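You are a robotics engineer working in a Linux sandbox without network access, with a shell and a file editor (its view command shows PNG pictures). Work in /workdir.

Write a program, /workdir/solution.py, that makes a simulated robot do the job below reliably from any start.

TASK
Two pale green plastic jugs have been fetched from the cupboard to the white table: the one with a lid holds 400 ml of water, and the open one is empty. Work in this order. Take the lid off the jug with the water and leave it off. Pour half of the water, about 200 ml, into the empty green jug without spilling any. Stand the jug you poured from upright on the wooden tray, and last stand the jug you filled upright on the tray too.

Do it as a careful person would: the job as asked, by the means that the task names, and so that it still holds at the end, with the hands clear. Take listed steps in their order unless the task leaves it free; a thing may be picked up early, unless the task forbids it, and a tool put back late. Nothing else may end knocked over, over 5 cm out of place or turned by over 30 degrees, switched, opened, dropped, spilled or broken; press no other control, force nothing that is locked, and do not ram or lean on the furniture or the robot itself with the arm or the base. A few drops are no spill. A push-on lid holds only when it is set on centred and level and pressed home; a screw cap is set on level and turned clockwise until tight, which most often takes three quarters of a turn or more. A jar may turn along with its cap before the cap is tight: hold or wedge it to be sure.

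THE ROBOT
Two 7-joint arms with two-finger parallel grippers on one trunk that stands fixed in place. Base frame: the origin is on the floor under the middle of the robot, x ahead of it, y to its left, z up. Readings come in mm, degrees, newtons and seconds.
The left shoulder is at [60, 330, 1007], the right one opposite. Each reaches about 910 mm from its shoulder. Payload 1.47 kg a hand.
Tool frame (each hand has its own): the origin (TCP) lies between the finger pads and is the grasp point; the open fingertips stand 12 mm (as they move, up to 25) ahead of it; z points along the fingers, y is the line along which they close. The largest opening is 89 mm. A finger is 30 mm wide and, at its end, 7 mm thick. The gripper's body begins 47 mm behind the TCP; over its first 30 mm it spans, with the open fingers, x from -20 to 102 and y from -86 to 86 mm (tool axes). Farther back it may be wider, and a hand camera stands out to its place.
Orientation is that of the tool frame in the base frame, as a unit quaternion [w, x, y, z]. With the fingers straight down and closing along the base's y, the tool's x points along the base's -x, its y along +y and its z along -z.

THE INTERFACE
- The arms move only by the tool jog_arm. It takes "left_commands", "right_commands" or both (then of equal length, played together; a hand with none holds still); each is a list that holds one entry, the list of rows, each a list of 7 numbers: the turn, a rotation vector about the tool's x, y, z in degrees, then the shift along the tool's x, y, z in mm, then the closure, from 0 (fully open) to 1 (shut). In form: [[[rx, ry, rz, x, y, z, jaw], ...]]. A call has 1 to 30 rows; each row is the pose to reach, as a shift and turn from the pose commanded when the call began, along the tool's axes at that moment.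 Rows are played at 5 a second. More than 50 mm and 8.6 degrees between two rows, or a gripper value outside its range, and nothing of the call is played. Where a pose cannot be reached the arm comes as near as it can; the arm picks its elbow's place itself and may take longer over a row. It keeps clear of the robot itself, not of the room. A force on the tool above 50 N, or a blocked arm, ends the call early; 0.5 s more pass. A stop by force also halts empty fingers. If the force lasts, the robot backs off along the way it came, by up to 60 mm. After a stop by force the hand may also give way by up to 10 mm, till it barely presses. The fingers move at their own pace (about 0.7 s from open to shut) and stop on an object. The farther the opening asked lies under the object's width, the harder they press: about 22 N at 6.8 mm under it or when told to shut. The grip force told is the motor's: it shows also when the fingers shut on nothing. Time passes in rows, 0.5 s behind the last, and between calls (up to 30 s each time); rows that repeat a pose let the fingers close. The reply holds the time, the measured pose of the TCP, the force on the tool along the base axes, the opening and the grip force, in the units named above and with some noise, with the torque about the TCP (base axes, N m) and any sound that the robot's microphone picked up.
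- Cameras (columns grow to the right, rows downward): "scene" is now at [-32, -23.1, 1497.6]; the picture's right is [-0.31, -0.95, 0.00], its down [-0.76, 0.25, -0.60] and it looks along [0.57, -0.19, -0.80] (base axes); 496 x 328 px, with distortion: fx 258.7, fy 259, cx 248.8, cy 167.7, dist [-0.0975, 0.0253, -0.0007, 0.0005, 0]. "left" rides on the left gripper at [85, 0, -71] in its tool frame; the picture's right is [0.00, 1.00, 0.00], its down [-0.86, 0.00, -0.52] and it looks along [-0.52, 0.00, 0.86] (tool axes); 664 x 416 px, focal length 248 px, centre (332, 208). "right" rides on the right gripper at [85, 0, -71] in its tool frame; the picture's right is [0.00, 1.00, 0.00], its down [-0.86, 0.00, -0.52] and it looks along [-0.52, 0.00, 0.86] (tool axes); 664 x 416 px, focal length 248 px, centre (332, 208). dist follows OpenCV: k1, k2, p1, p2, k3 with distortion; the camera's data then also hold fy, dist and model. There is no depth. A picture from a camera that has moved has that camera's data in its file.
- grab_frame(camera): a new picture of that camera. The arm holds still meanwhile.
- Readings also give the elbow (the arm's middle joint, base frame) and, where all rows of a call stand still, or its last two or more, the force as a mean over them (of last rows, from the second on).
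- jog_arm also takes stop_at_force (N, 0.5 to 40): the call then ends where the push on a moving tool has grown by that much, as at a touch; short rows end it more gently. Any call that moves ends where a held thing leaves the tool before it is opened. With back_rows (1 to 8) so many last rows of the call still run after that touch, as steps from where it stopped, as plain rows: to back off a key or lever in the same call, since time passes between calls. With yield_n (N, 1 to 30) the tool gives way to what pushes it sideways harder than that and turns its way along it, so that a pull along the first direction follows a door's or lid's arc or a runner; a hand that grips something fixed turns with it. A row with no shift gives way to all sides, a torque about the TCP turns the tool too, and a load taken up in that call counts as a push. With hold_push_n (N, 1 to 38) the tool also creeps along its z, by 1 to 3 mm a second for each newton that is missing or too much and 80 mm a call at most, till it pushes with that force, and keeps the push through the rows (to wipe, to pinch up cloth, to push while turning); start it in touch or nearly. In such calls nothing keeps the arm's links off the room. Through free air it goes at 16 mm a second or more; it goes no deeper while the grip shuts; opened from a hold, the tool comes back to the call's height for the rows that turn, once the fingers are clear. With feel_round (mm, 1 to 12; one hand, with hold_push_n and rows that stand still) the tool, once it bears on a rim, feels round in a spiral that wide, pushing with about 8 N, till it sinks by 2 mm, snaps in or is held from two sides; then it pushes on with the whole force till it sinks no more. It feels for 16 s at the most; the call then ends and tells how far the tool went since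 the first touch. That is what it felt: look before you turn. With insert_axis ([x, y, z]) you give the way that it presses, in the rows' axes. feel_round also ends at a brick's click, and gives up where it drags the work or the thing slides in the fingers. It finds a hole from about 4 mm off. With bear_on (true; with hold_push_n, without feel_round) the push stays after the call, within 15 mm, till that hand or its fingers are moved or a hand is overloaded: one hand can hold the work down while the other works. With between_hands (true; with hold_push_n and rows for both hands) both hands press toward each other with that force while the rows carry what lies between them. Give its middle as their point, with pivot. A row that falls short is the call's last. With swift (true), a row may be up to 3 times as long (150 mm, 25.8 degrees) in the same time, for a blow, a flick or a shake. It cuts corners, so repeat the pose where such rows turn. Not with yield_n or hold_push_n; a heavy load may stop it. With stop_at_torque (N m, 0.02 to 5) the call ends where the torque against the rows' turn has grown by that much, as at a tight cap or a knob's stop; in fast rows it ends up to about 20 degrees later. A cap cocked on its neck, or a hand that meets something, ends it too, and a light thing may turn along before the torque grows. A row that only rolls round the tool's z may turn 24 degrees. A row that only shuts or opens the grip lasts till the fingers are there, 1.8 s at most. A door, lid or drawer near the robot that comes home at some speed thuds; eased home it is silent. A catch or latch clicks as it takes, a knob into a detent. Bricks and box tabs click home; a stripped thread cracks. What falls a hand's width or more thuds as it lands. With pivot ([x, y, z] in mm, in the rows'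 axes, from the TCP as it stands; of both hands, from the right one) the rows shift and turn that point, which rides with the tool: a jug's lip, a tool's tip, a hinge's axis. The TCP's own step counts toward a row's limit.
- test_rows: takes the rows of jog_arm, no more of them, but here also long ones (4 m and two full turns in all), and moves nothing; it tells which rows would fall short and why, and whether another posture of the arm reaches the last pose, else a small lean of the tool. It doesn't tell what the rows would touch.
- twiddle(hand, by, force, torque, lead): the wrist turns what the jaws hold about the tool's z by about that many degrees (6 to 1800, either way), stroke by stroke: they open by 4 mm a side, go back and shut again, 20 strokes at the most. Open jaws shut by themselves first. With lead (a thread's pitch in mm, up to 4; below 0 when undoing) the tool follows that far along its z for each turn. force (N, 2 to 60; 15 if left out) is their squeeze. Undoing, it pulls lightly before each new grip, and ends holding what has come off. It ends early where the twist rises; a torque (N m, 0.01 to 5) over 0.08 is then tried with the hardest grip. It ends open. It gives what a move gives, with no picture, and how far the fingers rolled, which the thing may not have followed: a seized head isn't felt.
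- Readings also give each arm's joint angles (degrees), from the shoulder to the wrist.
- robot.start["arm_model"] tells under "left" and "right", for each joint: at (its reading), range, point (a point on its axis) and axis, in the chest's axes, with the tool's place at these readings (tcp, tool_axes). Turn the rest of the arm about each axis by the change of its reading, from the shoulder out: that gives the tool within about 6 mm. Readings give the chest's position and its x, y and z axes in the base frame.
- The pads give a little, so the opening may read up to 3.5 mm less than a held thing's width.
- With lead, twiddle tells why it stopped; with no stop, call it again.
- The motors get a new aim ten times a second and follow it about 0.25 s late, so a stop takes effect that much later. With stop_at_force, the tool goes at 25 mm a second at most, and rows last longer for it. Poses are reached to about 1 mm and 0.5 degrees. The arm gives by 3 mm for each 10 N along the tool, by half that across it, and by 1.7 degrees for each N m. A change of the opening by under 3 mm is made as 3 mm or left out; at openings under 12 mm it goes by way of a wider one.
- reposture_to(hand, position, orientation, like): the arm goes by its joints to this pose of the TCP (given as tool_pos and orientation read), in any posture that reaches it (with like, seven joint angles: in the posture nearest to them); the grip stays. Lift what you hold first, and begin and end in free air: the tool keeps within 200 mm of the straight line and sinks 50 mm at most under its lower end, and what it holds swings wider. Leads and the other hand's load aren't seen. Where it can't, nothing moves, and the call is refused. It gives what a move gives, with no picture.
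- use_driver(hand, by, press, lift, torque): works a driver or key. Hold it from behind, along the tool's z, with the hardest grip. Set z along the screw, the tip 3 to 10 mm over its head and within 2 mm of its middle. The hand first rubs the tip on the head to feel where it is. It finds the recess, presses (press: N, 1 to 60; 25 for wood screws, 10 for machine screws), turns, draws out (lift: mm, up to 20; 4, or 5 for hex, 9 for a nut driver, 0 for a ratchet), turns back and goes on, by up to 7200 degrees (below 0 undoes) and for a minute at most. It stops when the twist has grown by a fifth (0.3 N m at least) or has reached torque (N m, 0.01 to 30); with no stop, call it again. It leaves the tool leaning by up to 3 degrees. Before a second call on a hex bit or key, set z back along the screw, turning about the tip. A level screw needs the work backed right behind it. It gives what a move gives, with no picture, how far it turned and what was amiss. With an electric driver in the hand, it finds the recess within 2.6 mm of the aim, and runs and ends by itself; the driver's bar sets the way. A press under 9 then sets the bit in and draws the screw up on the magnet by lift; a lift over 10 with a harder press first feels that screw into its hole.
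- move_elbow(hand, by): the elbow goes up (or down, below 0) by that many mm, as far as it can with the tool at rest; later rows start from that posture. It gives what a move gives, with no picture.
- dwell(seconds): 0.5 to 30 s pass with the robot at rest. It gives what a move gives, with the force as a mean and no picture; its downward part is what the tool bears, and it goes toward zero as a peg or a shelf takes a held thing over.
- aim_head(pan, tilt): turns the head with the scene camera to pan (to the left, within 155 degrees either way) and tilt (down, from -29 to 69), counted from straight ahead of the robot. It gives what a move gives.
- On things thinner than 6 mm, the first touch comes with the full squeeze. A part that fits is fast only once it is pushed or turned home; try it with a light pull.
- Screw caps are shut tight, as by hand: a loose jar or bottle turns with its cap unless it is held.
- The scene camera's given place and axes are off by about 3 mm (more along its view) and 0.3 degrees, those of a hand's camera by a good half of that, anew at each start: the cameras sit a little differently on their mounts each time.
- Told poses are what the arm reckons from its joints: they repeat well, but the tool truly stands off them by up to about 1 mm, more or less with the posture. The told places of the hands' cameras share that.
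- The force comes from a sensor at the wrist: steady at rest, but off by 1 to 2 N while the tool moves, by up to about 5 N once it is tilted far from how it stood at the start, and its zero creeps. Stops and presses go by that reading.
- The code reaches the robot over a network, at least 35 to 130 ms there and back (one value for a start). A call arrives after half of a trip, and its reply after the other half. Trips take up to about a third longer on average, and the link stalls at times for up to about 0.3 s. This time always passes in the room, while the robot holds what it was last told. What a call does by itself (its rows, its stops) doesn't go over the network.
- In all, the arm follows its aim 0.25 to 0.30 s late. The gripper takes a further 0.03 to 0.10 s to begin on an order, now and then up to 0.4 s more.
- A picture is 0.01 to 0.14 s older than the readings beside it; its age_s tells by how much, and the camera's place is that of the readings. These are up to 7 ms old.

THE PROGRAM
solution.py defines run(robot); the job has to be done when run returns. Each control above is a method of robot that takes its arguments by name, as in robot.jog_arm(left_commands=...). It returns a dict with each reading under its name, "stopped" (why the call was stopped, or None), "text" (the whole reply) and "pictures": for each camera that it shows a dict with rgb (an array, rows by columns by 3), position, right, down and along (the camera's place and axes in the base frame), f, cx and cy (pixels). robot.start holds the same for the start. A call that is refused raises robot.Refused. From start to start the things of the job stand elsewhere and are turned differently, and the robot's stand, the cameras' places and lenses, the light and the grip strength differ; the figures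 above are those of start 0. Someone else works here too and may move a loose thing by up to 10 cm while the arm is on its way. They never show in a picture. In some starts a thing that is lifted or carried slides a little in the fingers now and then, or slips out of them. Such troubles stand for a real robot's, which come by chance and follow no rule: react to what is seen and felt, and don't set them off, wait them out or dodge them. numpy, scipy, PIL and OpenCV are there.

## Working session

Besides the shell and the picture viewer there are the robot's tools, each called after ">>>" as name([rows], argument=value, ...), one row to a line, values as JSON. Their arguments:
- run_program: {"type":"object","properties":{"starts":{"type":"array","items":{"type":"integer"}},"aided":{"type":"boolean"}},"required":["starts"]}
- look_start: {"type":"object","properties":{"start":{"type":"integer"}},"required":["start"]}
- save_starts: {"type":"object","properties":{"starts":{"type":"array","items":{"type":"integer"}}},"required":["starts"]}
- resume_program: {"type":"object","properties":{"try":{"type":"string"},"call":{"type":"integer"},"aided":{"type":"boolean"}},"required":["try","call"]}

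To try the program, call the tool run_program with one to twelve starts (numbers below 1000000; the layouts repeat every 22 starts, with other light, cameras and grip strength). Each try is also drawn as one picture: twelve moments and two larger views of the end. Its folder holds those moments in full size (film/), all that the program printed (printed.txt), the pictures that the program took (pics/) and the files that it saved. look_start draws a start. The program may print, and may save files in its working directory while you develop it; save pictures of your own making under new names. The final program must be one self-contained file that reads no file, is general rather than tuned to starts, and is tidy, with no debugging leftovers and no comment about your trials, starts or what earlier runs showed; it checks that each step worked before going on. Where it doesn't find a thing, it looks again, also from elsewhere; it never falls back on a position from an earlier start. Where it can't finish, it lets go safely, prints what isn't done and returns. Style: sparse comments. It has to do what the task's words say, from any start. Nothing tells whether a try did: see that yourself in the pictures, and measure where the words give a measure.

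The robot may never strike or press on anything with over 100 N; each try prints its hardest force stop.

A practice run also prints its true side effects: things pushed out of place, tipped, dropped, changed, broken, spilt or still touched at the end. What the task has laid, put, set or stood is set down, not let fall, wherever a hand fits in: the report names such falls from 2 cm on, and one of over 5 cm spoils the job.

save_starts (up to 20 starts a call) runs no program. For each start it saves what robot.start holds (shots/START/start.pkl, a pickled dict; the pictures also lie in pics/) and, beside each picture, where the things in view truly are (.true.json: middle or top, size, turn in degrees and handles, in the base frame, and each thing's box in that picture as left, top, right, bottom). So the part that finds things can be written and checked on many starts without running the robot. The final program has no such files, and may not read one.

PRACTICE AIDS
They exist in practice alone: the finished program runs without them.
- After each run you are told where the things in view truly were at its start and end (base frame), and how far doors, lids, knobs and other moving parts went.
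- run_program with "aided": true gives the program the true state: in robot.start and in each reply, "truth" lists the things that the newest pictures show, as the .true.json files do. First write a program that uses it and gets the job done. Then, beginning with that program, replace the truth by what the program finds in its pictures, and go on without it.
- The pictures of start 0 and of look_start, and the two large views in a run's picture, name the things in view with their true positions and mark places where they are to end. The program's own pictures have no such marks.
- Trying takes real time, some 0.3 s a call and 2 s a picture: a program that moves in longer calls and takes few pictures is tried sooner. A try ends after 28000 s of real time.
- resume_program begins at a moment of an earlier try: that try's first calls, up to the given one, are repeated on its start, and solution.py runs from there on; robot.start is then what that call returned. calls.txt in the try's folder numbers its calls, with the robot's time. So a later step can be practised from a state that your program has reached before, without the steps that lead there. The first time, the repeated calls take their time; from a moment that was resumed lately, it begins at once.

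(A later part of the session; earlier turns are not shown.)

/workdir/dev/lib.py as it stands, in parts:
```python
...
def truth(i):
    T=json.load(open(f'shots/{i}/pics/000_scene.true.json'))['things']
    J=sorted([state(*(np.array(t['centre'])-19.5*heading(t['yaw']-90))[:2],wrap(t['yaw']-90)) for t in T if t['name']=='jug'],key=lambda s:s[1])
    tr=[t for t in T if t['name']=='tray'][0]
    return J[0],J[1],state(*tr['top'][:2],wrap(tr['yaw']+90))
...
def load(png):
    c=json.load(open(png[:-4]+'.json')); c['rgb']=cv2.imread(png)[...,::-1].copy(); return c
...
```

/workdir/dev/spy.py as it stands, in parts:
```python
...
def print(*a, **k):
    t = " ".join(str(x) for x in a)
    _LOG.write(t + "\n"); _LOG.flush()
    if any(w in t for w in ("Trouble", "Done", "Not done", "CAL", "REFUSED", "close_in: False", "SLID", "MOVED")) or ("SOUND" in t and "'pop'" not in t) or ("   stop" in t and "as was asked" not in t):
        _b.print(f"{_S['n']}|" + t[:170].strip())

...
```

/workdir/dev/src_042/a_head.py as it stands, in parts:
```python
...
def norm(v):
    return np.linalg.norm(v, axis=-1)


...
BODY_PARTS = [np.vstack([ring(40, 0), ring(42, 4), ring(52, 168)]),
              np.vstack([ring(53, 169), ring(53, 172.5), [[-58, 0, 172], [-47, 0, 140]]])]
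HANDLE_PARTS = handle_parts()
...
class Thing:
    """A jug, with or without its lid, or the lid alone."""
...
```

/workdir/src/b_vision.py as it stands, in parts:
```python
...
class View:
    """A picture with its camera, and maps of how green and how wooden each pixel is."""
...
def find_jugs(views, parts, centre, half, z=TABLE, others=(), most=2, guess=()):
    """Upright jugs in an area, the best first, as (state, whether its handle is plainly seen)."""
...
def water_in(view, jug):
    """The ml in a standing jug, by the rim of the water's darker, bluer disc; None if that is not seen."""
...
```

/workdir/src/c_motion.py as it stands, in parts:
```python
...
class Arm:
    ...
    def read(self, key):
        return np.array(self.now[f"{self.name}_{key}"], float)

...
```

View /workdir/dev/o.png

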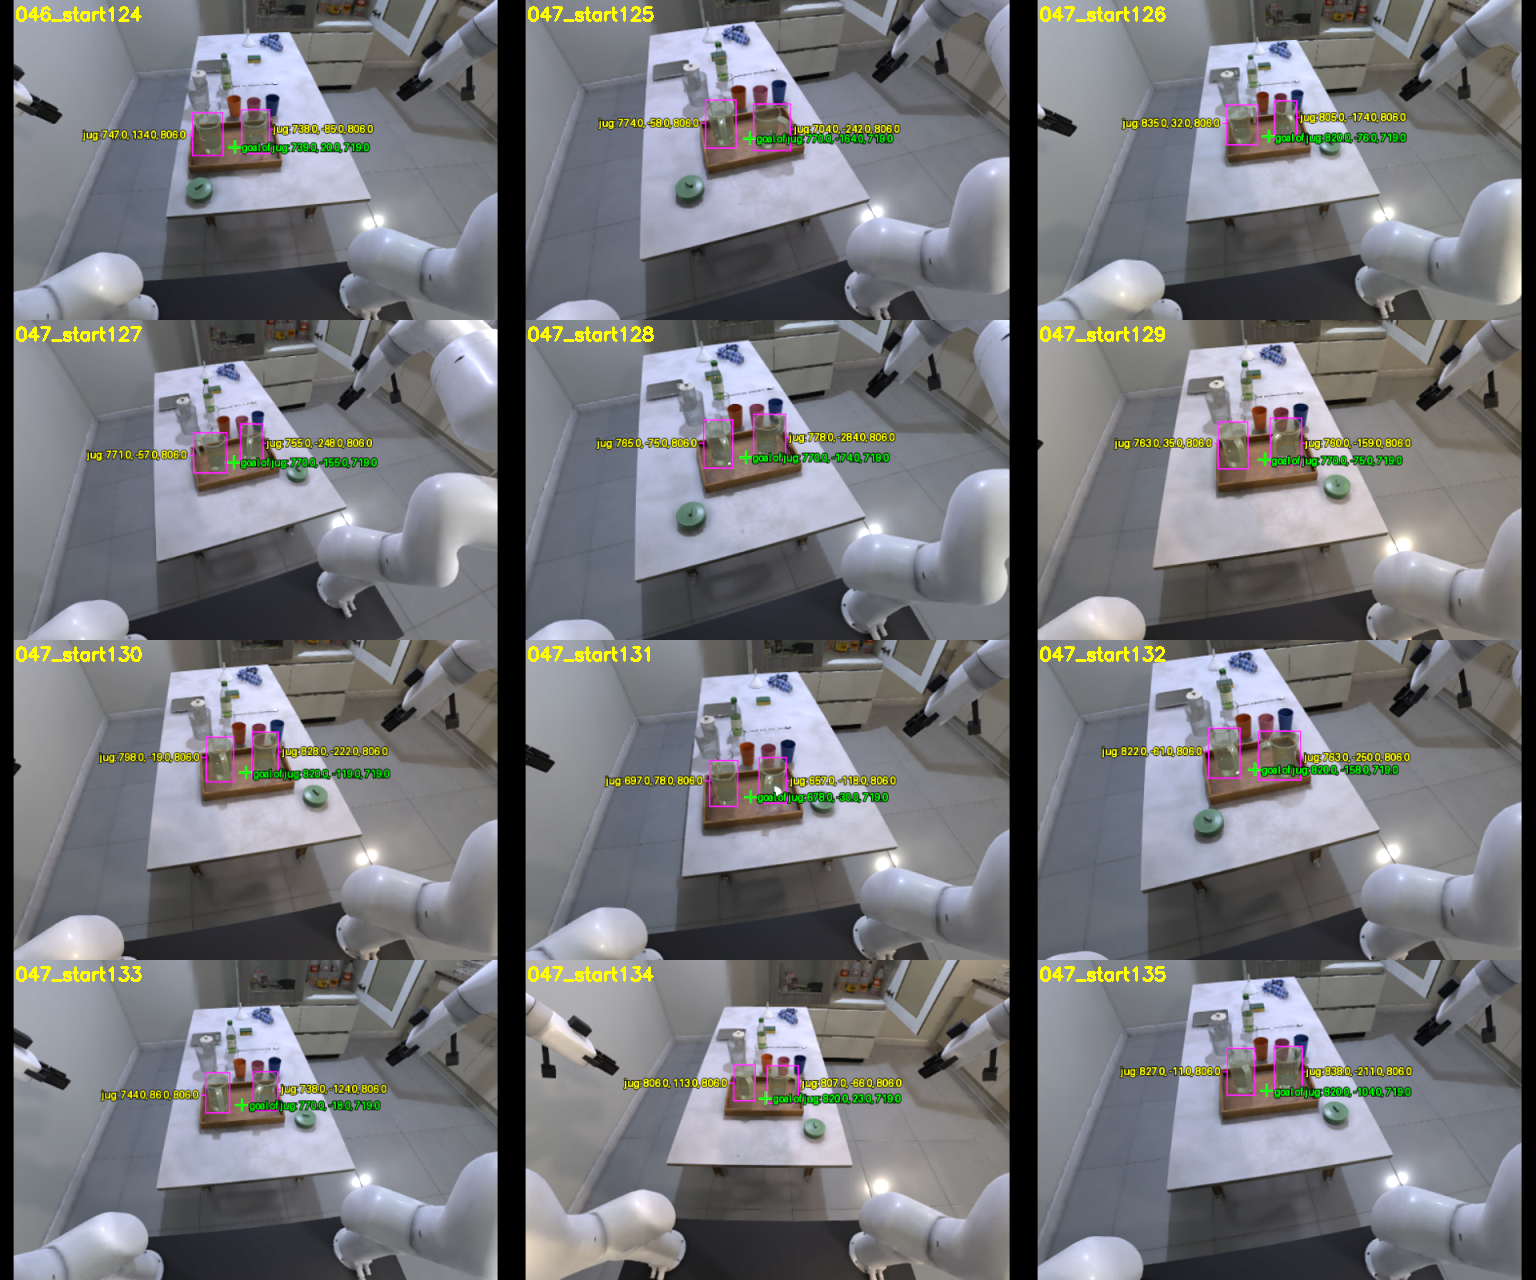

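View /workdir/runs/047_start126/film.png

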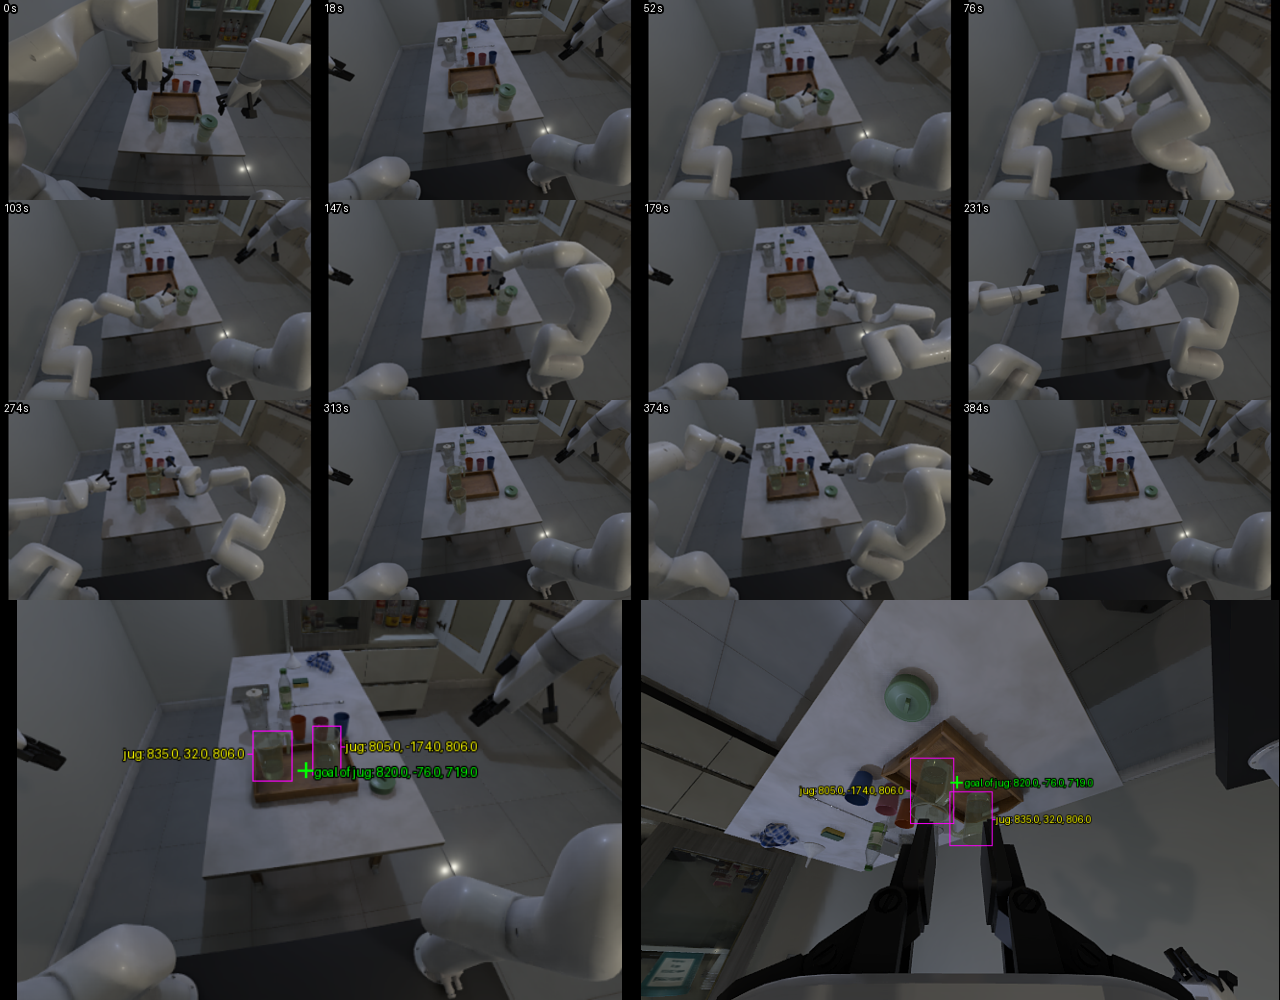

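```bash
cd /workdir; sed -n 36,66p runs/047_start126/calls.txt | tr '\n' ';'; echo; echo; sed -n 36,66p runs/042_start104/calls.txt | tr '\n' ';'; echo; for f in $(grep -l "lid slipped" runs/0*/log.txt); do echo $f; grep -B5 -A1 "lid slipped" $f | cut -c1-150; done; cat > dev/u9.py <<'E'
import re
exec(open('dev/lib.py').read())
for f in sorted(glob.glob('runs/04[67]_*')):
    T=truth(int(re.search(r'start(\d+)',f)[1])%22)[1]; out=[]
    for p in sorted(glob.glob(f+'/pics/*.png'))[-22:]:
        if 'scene' in p: continue
        c=load(p); eye=np.array(c['position'])
        if abs(eye[2]-961)<8 and norm(eye[:2]-T[:2])<190:
            v=View(c); J=find_jugs([v],HANDLE_PARTS+BODY_PARTS,T[:2],(60,60),guess=[T[:3]])
            if J: out.append(round(water_in(v,Thing('j',J[0][0])) or 0))
    print(f[5:],out,open(f+'/printed.txt').read().split('Poured')[1].split('\n')[0])
E
python3 -W ignore dev/u9.py
```

```text
36 70.5 s jog_arm;37 70.6 s grab_frame;38 73.7 s jog_arm;39 75.1 s jog_arm;40 76.2 s dwell;41 80.4 s jog_arm;42 84.7 s jog_arm;43 85.8 s dwell;44 89.2 s jog_arm;45 92.1 s jog_arm;46 93.5 s jog_arm;47 95.9 s jog_arm;48 97.1 s jog_arm;49 100.0 s jog_arm;50 101.8 s reposture_to;51 103.5 s reposture_to;52 104.5 s jog_arm;53 106.7 s jog_arm;54 108.6 s jog_arm;55 111.0 s reposture_to;56 113.6 s reposture_to;57 115.5 s reposture_to;58 115.6 s grab_frame;59 115.7 s grab_frame;60 115.9 s grab_frame;61 119.3 s grab_frame;62 119.4 s grab_frame;63 119.6 s grab_frame;64 133.0 s jog_arm;65 135.3 s reposture_to;66 137.3 s reposture_to;

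36 61.4 s jog_arm;37 62.4 s dwell;38 66.1 s jog_arm;39 69.5 s jog_arm;40 71.9 s jog_arm;41 73.1 s jog_arm;42 74.5 s jog_arm;43 79.1 s jog_arm;44 82.0 s jog_arm;45 83.5 s jog_arm;46 84.5 s jog_arm;47 87.3 s jog_arm;48 89.3 s reposture_to;49 90.8 s reposture_to;50 90.8 s grab_frame;51 90.9 s grab_frame;52 91.0 s grab_frame;53 95.1 s grab_frame;54 95.2 s grab_frame;55 96.2 s test_rows;56 99.6 s jog_arm;57 103.4 s jog_arm;58 107.2 s jog_arm;59 109.6 s jog_arm;60 109.7 s grab_frame;61 109.8 s grab_frame;62 109.9 s grab_frame;63 117.6 s jog_arm;64 117.7 s grab_frame;65 117.8 s grab_frame;66 117.9 s grab_frame;
runs/020_start13/log.txt
[55 86s] downward: right -0.36 z 710.0
   SOUND 56 {'heard': 'pop'}
[58 95s] downward: right 0.35 z 760.0
   stop 62 jog_arm stopped in row 6 (right hand): the held thing left the tool; the commanded pose is now the measured one [0.5, 0.5, -0.2] [-0.3, -0.
   SOUND 62 {'heard': 'thud'}
Trouble: the lid slipped out of the fingers
Trouble: the left arm found no clear way
runs/022_start13/log.txt
[59 119s] downward: right -0.17 z 710.0
   SOUND 60 {'heard': 'pop'}
[62 129s] downward: right 0.21 z 760.0
   stop 64 jog_arm stopped in row 9 (right hand): the held thing left the tool; the commanded pose is now the measured one [-0.1, 0.5, -0.8] [-0.3, -0
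   SOUND 64 {'heard': 'thud'}
Trouble: the lid slipped out of the fingers
   SOUND 65 {'heard': 'thud'}
runs/031_start66/log.txt
[33 74s] close_in: True r+0 e0.72 c0.96 ['in', 'pull', 'to stand', 'down', 'out'] yaw -118 gap 10.4 27.7 F [-2.   0.8  0.1]
[34 75s] downward: right -0.48 z 710.0
   SOUND 35 {'heard': 'pop'}
[37 84s] downward: right 0.59 z 760.0
   stop 42 jog_arm stopped in row 4 (right hand): the held thing left the tool; the commanded pose is now the measured one [-0.1, -0.3, -0.3] [-0.2, -
Trouble: the lid slipped out of the fingers
[55 120s] locate: full jug True 3v [ 575.  -306.5 -118. ] err [-0.2  1.3 -0.5] yaw -1 tilt 0
runs/034_start84/log.txt
   SOUND 57 {'heard': 'pop'}
[57 135s] close_in: True r+0 e0.96 c0.82 ['in', 'pull', 'to stand', 'down', 'out'] yaw -147 gap 10.3 28.1 F [ 0.1 -0.9  0.8]
[58 136s] downward: right -0.94 z 710.0
[61 145s] downward: right -0.07 z 760.0
   stop 64 jog_arm stopped in row 7 (right hand): the held thing left the tool; the commanded pose is now the measured one [-0.4, -0.1, 0.2] [0.2, -0.
Trouble: the lid slipped out of the fingers
Trouble: the left arm fell short of its way
Trouble: the lid slipped out of the fingers
[80 180s] locate: full jug True 3v [ 531.5 -322.5 -147. ] err [ 3.2 -1.1 -0.5] yaw 0 tilt 0
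046_start124 [214]  about 203 ml of 403 ml.
047_start125 [200]  about 193 ml of 403 ml.
047_start126 [180]  about 195 ml of 397 ml.
047_start127 [188]  about 190 ml of 400 ml.
047_start128 [197]  about 203 ml of 406 ml.
047_start129 [191]  about 199 ml of 409 ml.
047_start130 [191]  about 198 ml of 406 ml.
047_start131 [208]  about 207 ml of 400 ml.
047_start132 [188]  about 201 ml of 406 ml.
047_start133 [194]  about 207 ml of 397 ml.
047_start134 [205]  about 205 ml of 406 ml.
047_start135 [202]  about 202 ml of 403 ml.
```

>>> run_program(starts=[136,137,138,139,140,141,142,143,144,145])

```text
start 136: the program ran to its end; ended at 390 s after 186 calls; force stops 0; side effects: none; picture: runs/048_start136/film.png
truly, at the start (base frame, mm): jug middle [410.0, -217.0, 797.0], turned 85.0 degrees; jug middle [420.0, 29.0, 797.0], turned 74.0 degrees; tray top [676.0, -30.0, 719.0], turned -90.0 degrees; jug lid middle [391.0, -215.0, 882.0], turned 85.0 degrees
truly, at the end (base frame, mm): jug middle [656.0, -115.0, 806.0], turned -129.0 degrees; jug middle [692.0, 91.0, 806.0], turned 131.0 degrees; tray top [676.0, -30.0, 719.0], turned -90.0 degrees
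Poured about 201 ml of 409 ml.
Done.

start 137: the program ran to its end; ended at 350 s after 175 calls; force stops 0; side effects: none; picture: runs/048_start137/film.png
truly, at the start (base frame, mm): jug middle [502.0, -187.0, 797.0], turned -142.0 degrees; jug middle [509.0, 11.0, 797.0], turned 114.0 degrees; tray top [827.0, -30.0, 719.0], turned -90.0 degrees; jug lid middle [514.0, -202.0, 882.0], turned -142.0 degrees
truly, at the end (base frame, mm): jug middle [813.0, 52.0, 806.0], turned -63.0 degrees; jug middle [840.0, -135.0, 806.0], turned 43.0 degrees; tray top [827.0, -30.0, 719.0], turned -90.0 degrees
Poured about 203 ml of 400 ml.
Done.

start 138: the program ran to its end; ended at 367 s after 183 calls; force stops 0; side effects: none; picture: runs/048_start138/film.png
truly, at the start (base frame, mm): jug middle [409.0, -123.0, 797.0], turned 14.0 degrees; jug middle [579.0, -1.0, 797.0], turned 5.0 degrees; tray top [817.0, -30.0, 719.0], turned -90.0 degrees; jug lid middle [404.0, -104.0, 882.0], turned 14.0 degrees
truly, at the end (base frame, mm): jug middle [819.0, 75.0, 806.0], turned -80.0 degrees; jug middle [796.0, -134.0, 806.0], turned -44.0 degrees; tray top [817.0, -30.0, 719.0], turned -90.0 degrees
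Poured about 199 ml of 409 ml.
Done.

start 139: the program ran to its end; ended at 361 s after 182 calls; force stops 0; side effects: none; picture: runs/048_start139/film.png
truly, at the start (base frame, mm): jug middle [510.0, -275.0, 797.0], turned 6.0 degrees; jug middle [513.0, -2.0, 797.0], turned -144.0 degrees; tray top [770.0, -117.0, 719.0], turned -90.0 degrees; jug lid middle [508.0, -256.0, 882.0], turned 6.0 degrees
truly, at the end (base frame, mm): jug middle [705.0, -219.0, 806.0], turned -49.0 degrees; jug middle [749.0, -14.0, 806.0], turned -59.0 degrees; tray top [770.0, -117.0, 719.0], turned -90.0 degrees
Poured about 195 ml of 406 ml.
Done.

start 140: the program ran to its end; ended at 369 s after 186 calls; force stops 0; side effects: none; picture: runs/048_start140/film.png
truly, at the start (base frame, mm): jug middle [445.0, -233.0, 797.0], turned 171.0 degrees; jug middle [468.0, 28.0, 797.0], turned 120.0 degrees; tray top [770.0, -55.0, 719.0], turned -90.0 degrees; jug lid middle [442.0, -252.0, 882.0], turned 171.0 degrees
truly, at the end (base frame, mm): jug middle [756.0, -152.0, 806.0], turned -151.0 degrees; jug middle [766.0, 38.0, 806.0], turned 147.0 degrees; tray top [770.0, -55.0, 719.0], turned -90.0 degrees
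Poured about 200 ml of 400 ml.
Done.

start 141: the program ran to its end; ended at 399 s after 201 calls; force stops 0; side effects: none; picture: runs/048_start141/film.png
truly, at the start (base frame, mm): jug middle [520.0, -277.0, 797.0], turned -30.0 degrees; jug middle [509.0, -83.0, 797.0], turned 170.0 degrees; tray top [763.0, -95.0, 719.0], turned -89.0 degrees; jug lid middle [530.0, -260.0, 882.0], turned -30.0 degrees
truly, at the end (base frame, mm): jug middle [773.0, -12.0, 806.0], turned 62.0 degrees; jug middle [756.0, -175.0, 806.0], turned -164.0 degrees; tray top [763.0, -95.0, 719.0], turned -89.0 degrees
Poured about 201 ml of 397 ml.
Done.

start 142: the program ran to its end; ended at 365 s after 189 calls; force stops 0; side effects: none; picture: runs/048_start142/film.png
truly, at the start (base frame, mm): jug middle [520.0, -384.0, 797.0], turned -30.0 degrees; jug middle [524.0, -195.0, 797.0], turned -2.0 degrees; tray top [770.0, -217.0, 719.0], turned -90.0 degrees; jug lid middle [530.0, -367.0, 882.0], turned -30.0 degrees
truly, at the end (base frame, mm): jug middle [753.0, -103.0, 806.0], turned -96.0 degrees; jug middle [756.0, -323.0, 806.0], turned -59.0 degrees; tray top [770.0, -217.0, 719.0], turned -90.0 degrees
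Poured about 197 ml of 403 ml.
Done.

start 143: the program ran to its end; ended at 367 s after 180 calls; force stops 0; side effects: none; picture: runs/048_start143/film.png
truly, at the start (base frame, mm): jug middle [478.0, -264.0, 797.0], turned -21.0 degrees; jug middle [521.0, -31.0, 797.0], turned 131.0 degrees; tray top [770.0, -83.0, 719.0], turned -90.0 degrees; jug lid middle [485.0, -246.0, 882.0], turned -21.0 degrees
truly, at the end (base frame, mm): jug middle [756.0, 16.0, 806.0], turned -77.0 degrees; jug middle [728.0, -188.0, 806.0], turned 176.0 degrees; tray top [770.0, -83.0, 719.0], turned -90.0 degrees
Poured about 199 ml of 406 ml.
Done.

start 144: the program ran to its end; ended at 402 s after 198 calls; force stops 0; side effects: none; picture: runs/048_start144/film.png
truly, at the start (base frame, mm): jug middle [513.0, -226.0, 797.0], turned -176.0 degrees; jug middle [492.0, 153.0, 797.0], turned -77.0 degrees; tray top [742.0, 20.0, 719.0], turned -90.0 degrees; jug lid middle [514.0, -245.0, 882.0], turned -176.0 degrees
truly, at the end (base frame, mm): jug middle [745.0, 98.0, 806.0], turned 19.0 degrees; jug middle [726.0, -80.0, 806.0], turned -100.0 degrees; tray top [742.0, 20.0, 719.0], turned -90.0 degrees
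Poured about 210 ml of 390 ml.
Done.

start 145: the program ran to its end; ended at 353 s after 181 calls; force stops 0; side effects: none; picture: runs/048_start145/film.png
truly, at the start (base frame, mm): jug middle [520.0, -343.0, 797.0], turned -30.0 degrees; jug middle [515.0, -94.0, 797.0], turned 47.0 degrees; tray top [770.0, -176.0, 719.0], turned -90.0 degrees; jug lid middle [530.0, -326.0, 882.0], turned -30.0 degrees
truly, at the end (base frame, mm): jug middle [750.0, -100.0, 806.0], turned -69.0 degrees; jug middle [756.0, -264.0, 806.0], turned 35.0 degrees; tray top [770.0, -176.0, 719.0], turned -90.0 degrees
Poured about 200 ml of 400 ml.
Done.
```

```bash
cd /workdir; python3 - <<'E'
import cv2,glob,numpy as np
ims=[]
for f in sorted(glob.glob('runs/048_*/film.png')):
    im=cv2.imread(f)[600:,:640].astype(float); im=np.clip(im*(220/np.percentile(im,97)),0,255).astype(np.uint8)
    im=cv2.resize(im,None,fx=0.8,fy=0.8,interpolation=cv2.INTER_AREA); cv2.putText(im,f.split('/')[1],(15,20),0,0.6,(0,255,255),2); ims.append(im)
ims+=[ims[0]*0]*2
cv2.imwrite('dev/o.png',np.vstack([np.hstack(ims[i:i+3]) for i in range(0,12,3)]))
E
sed -i "s/04\[67\]_/048_/" dev/u9.py; python3 -W ignore dev/u9.py; md5sum solution.py runs/048_start145/solution.py
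```

```text
048_start136 [202]  about 201 ml of 409 ml.
048_start137 [205]  about 203 ml of 400 ml.
048_start138 [205]  about 199 ml of 409 ml.
048_start139 [194]  about 195 ml of 406 ml.
048_start140 [194]  about 200 ml of 400 ml.
048_start141 [194]  about 201 ml of 397 ml.
048_start142 [191]  about 197 ml of 403 ml.
048_start143 [202]  about 199 ml of 406 ml.
048_start144 [205]  about 210 ml of 390 ml.
048_start145 [194]  about 200 ml of 400 ml.
bb7e7008357ba18c95cde9e8f1e91e00  solution.py
bb7e7008357ba18c95cde9e8f1e91e00  runs/048_start145/solution.py
```

View /workdir/dev/o.png

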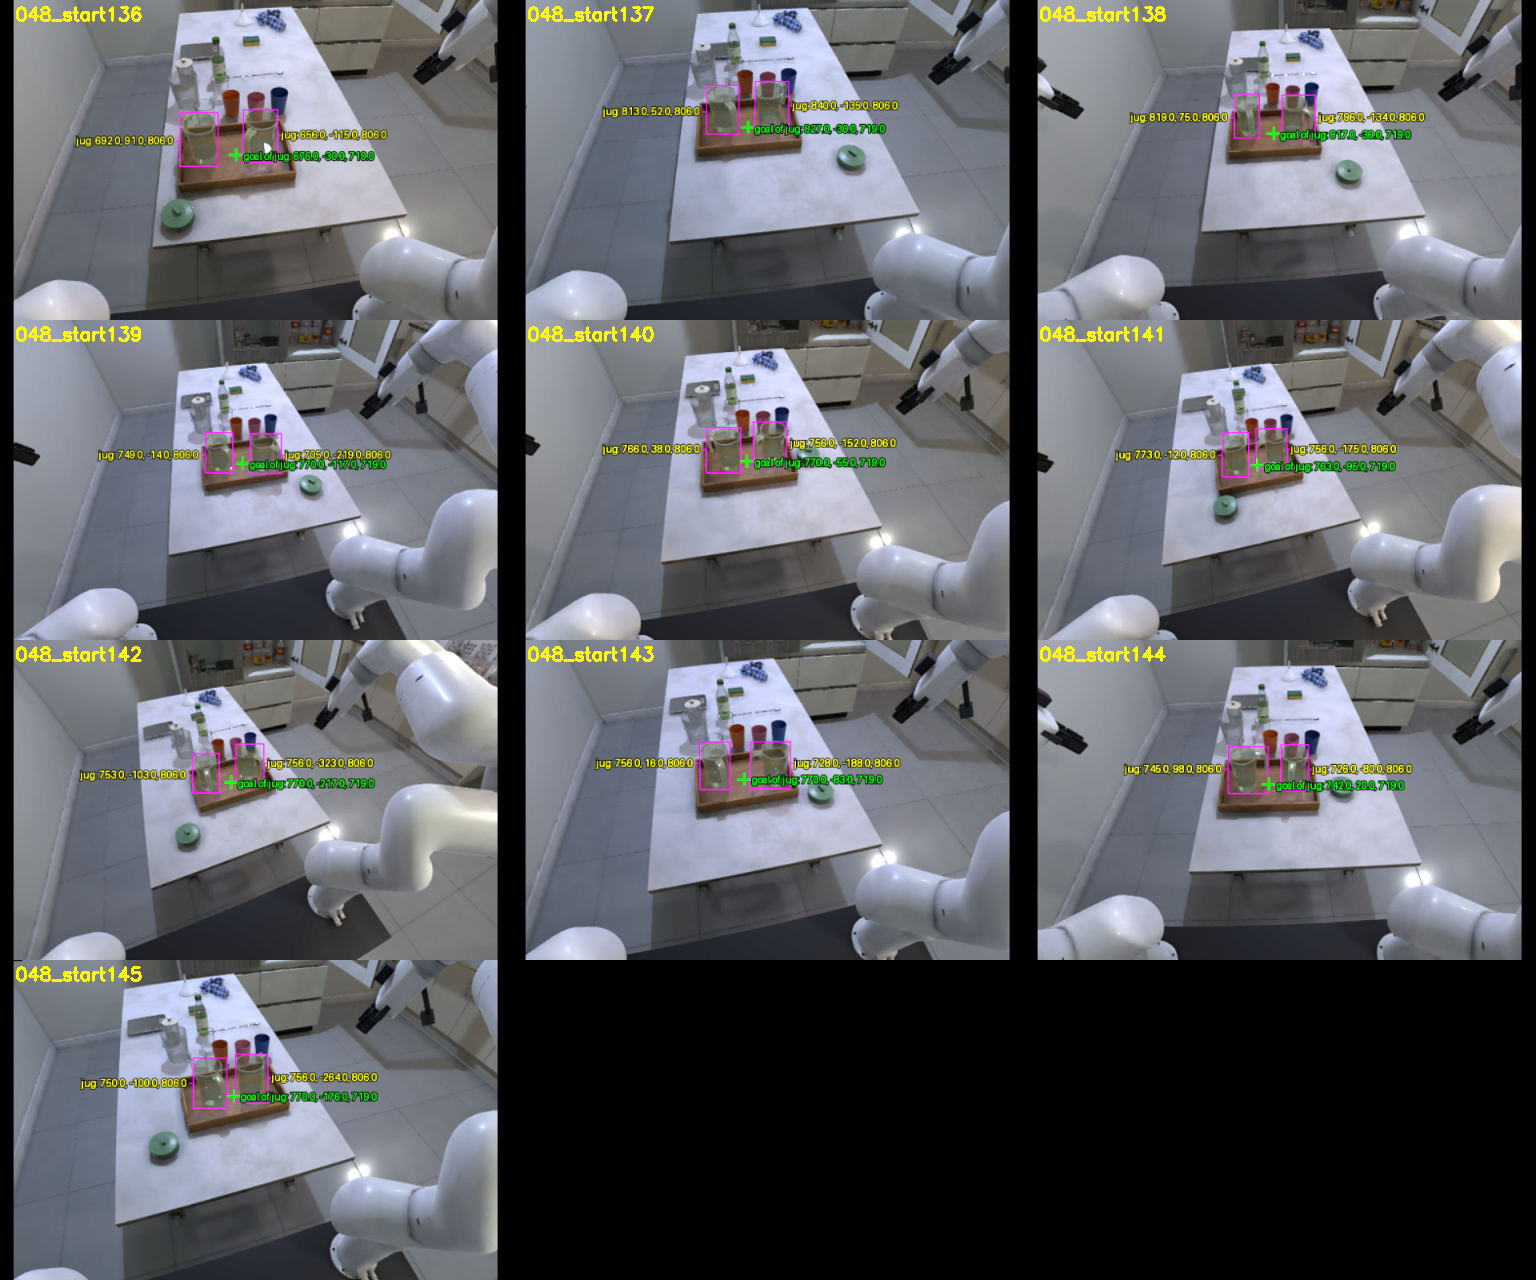

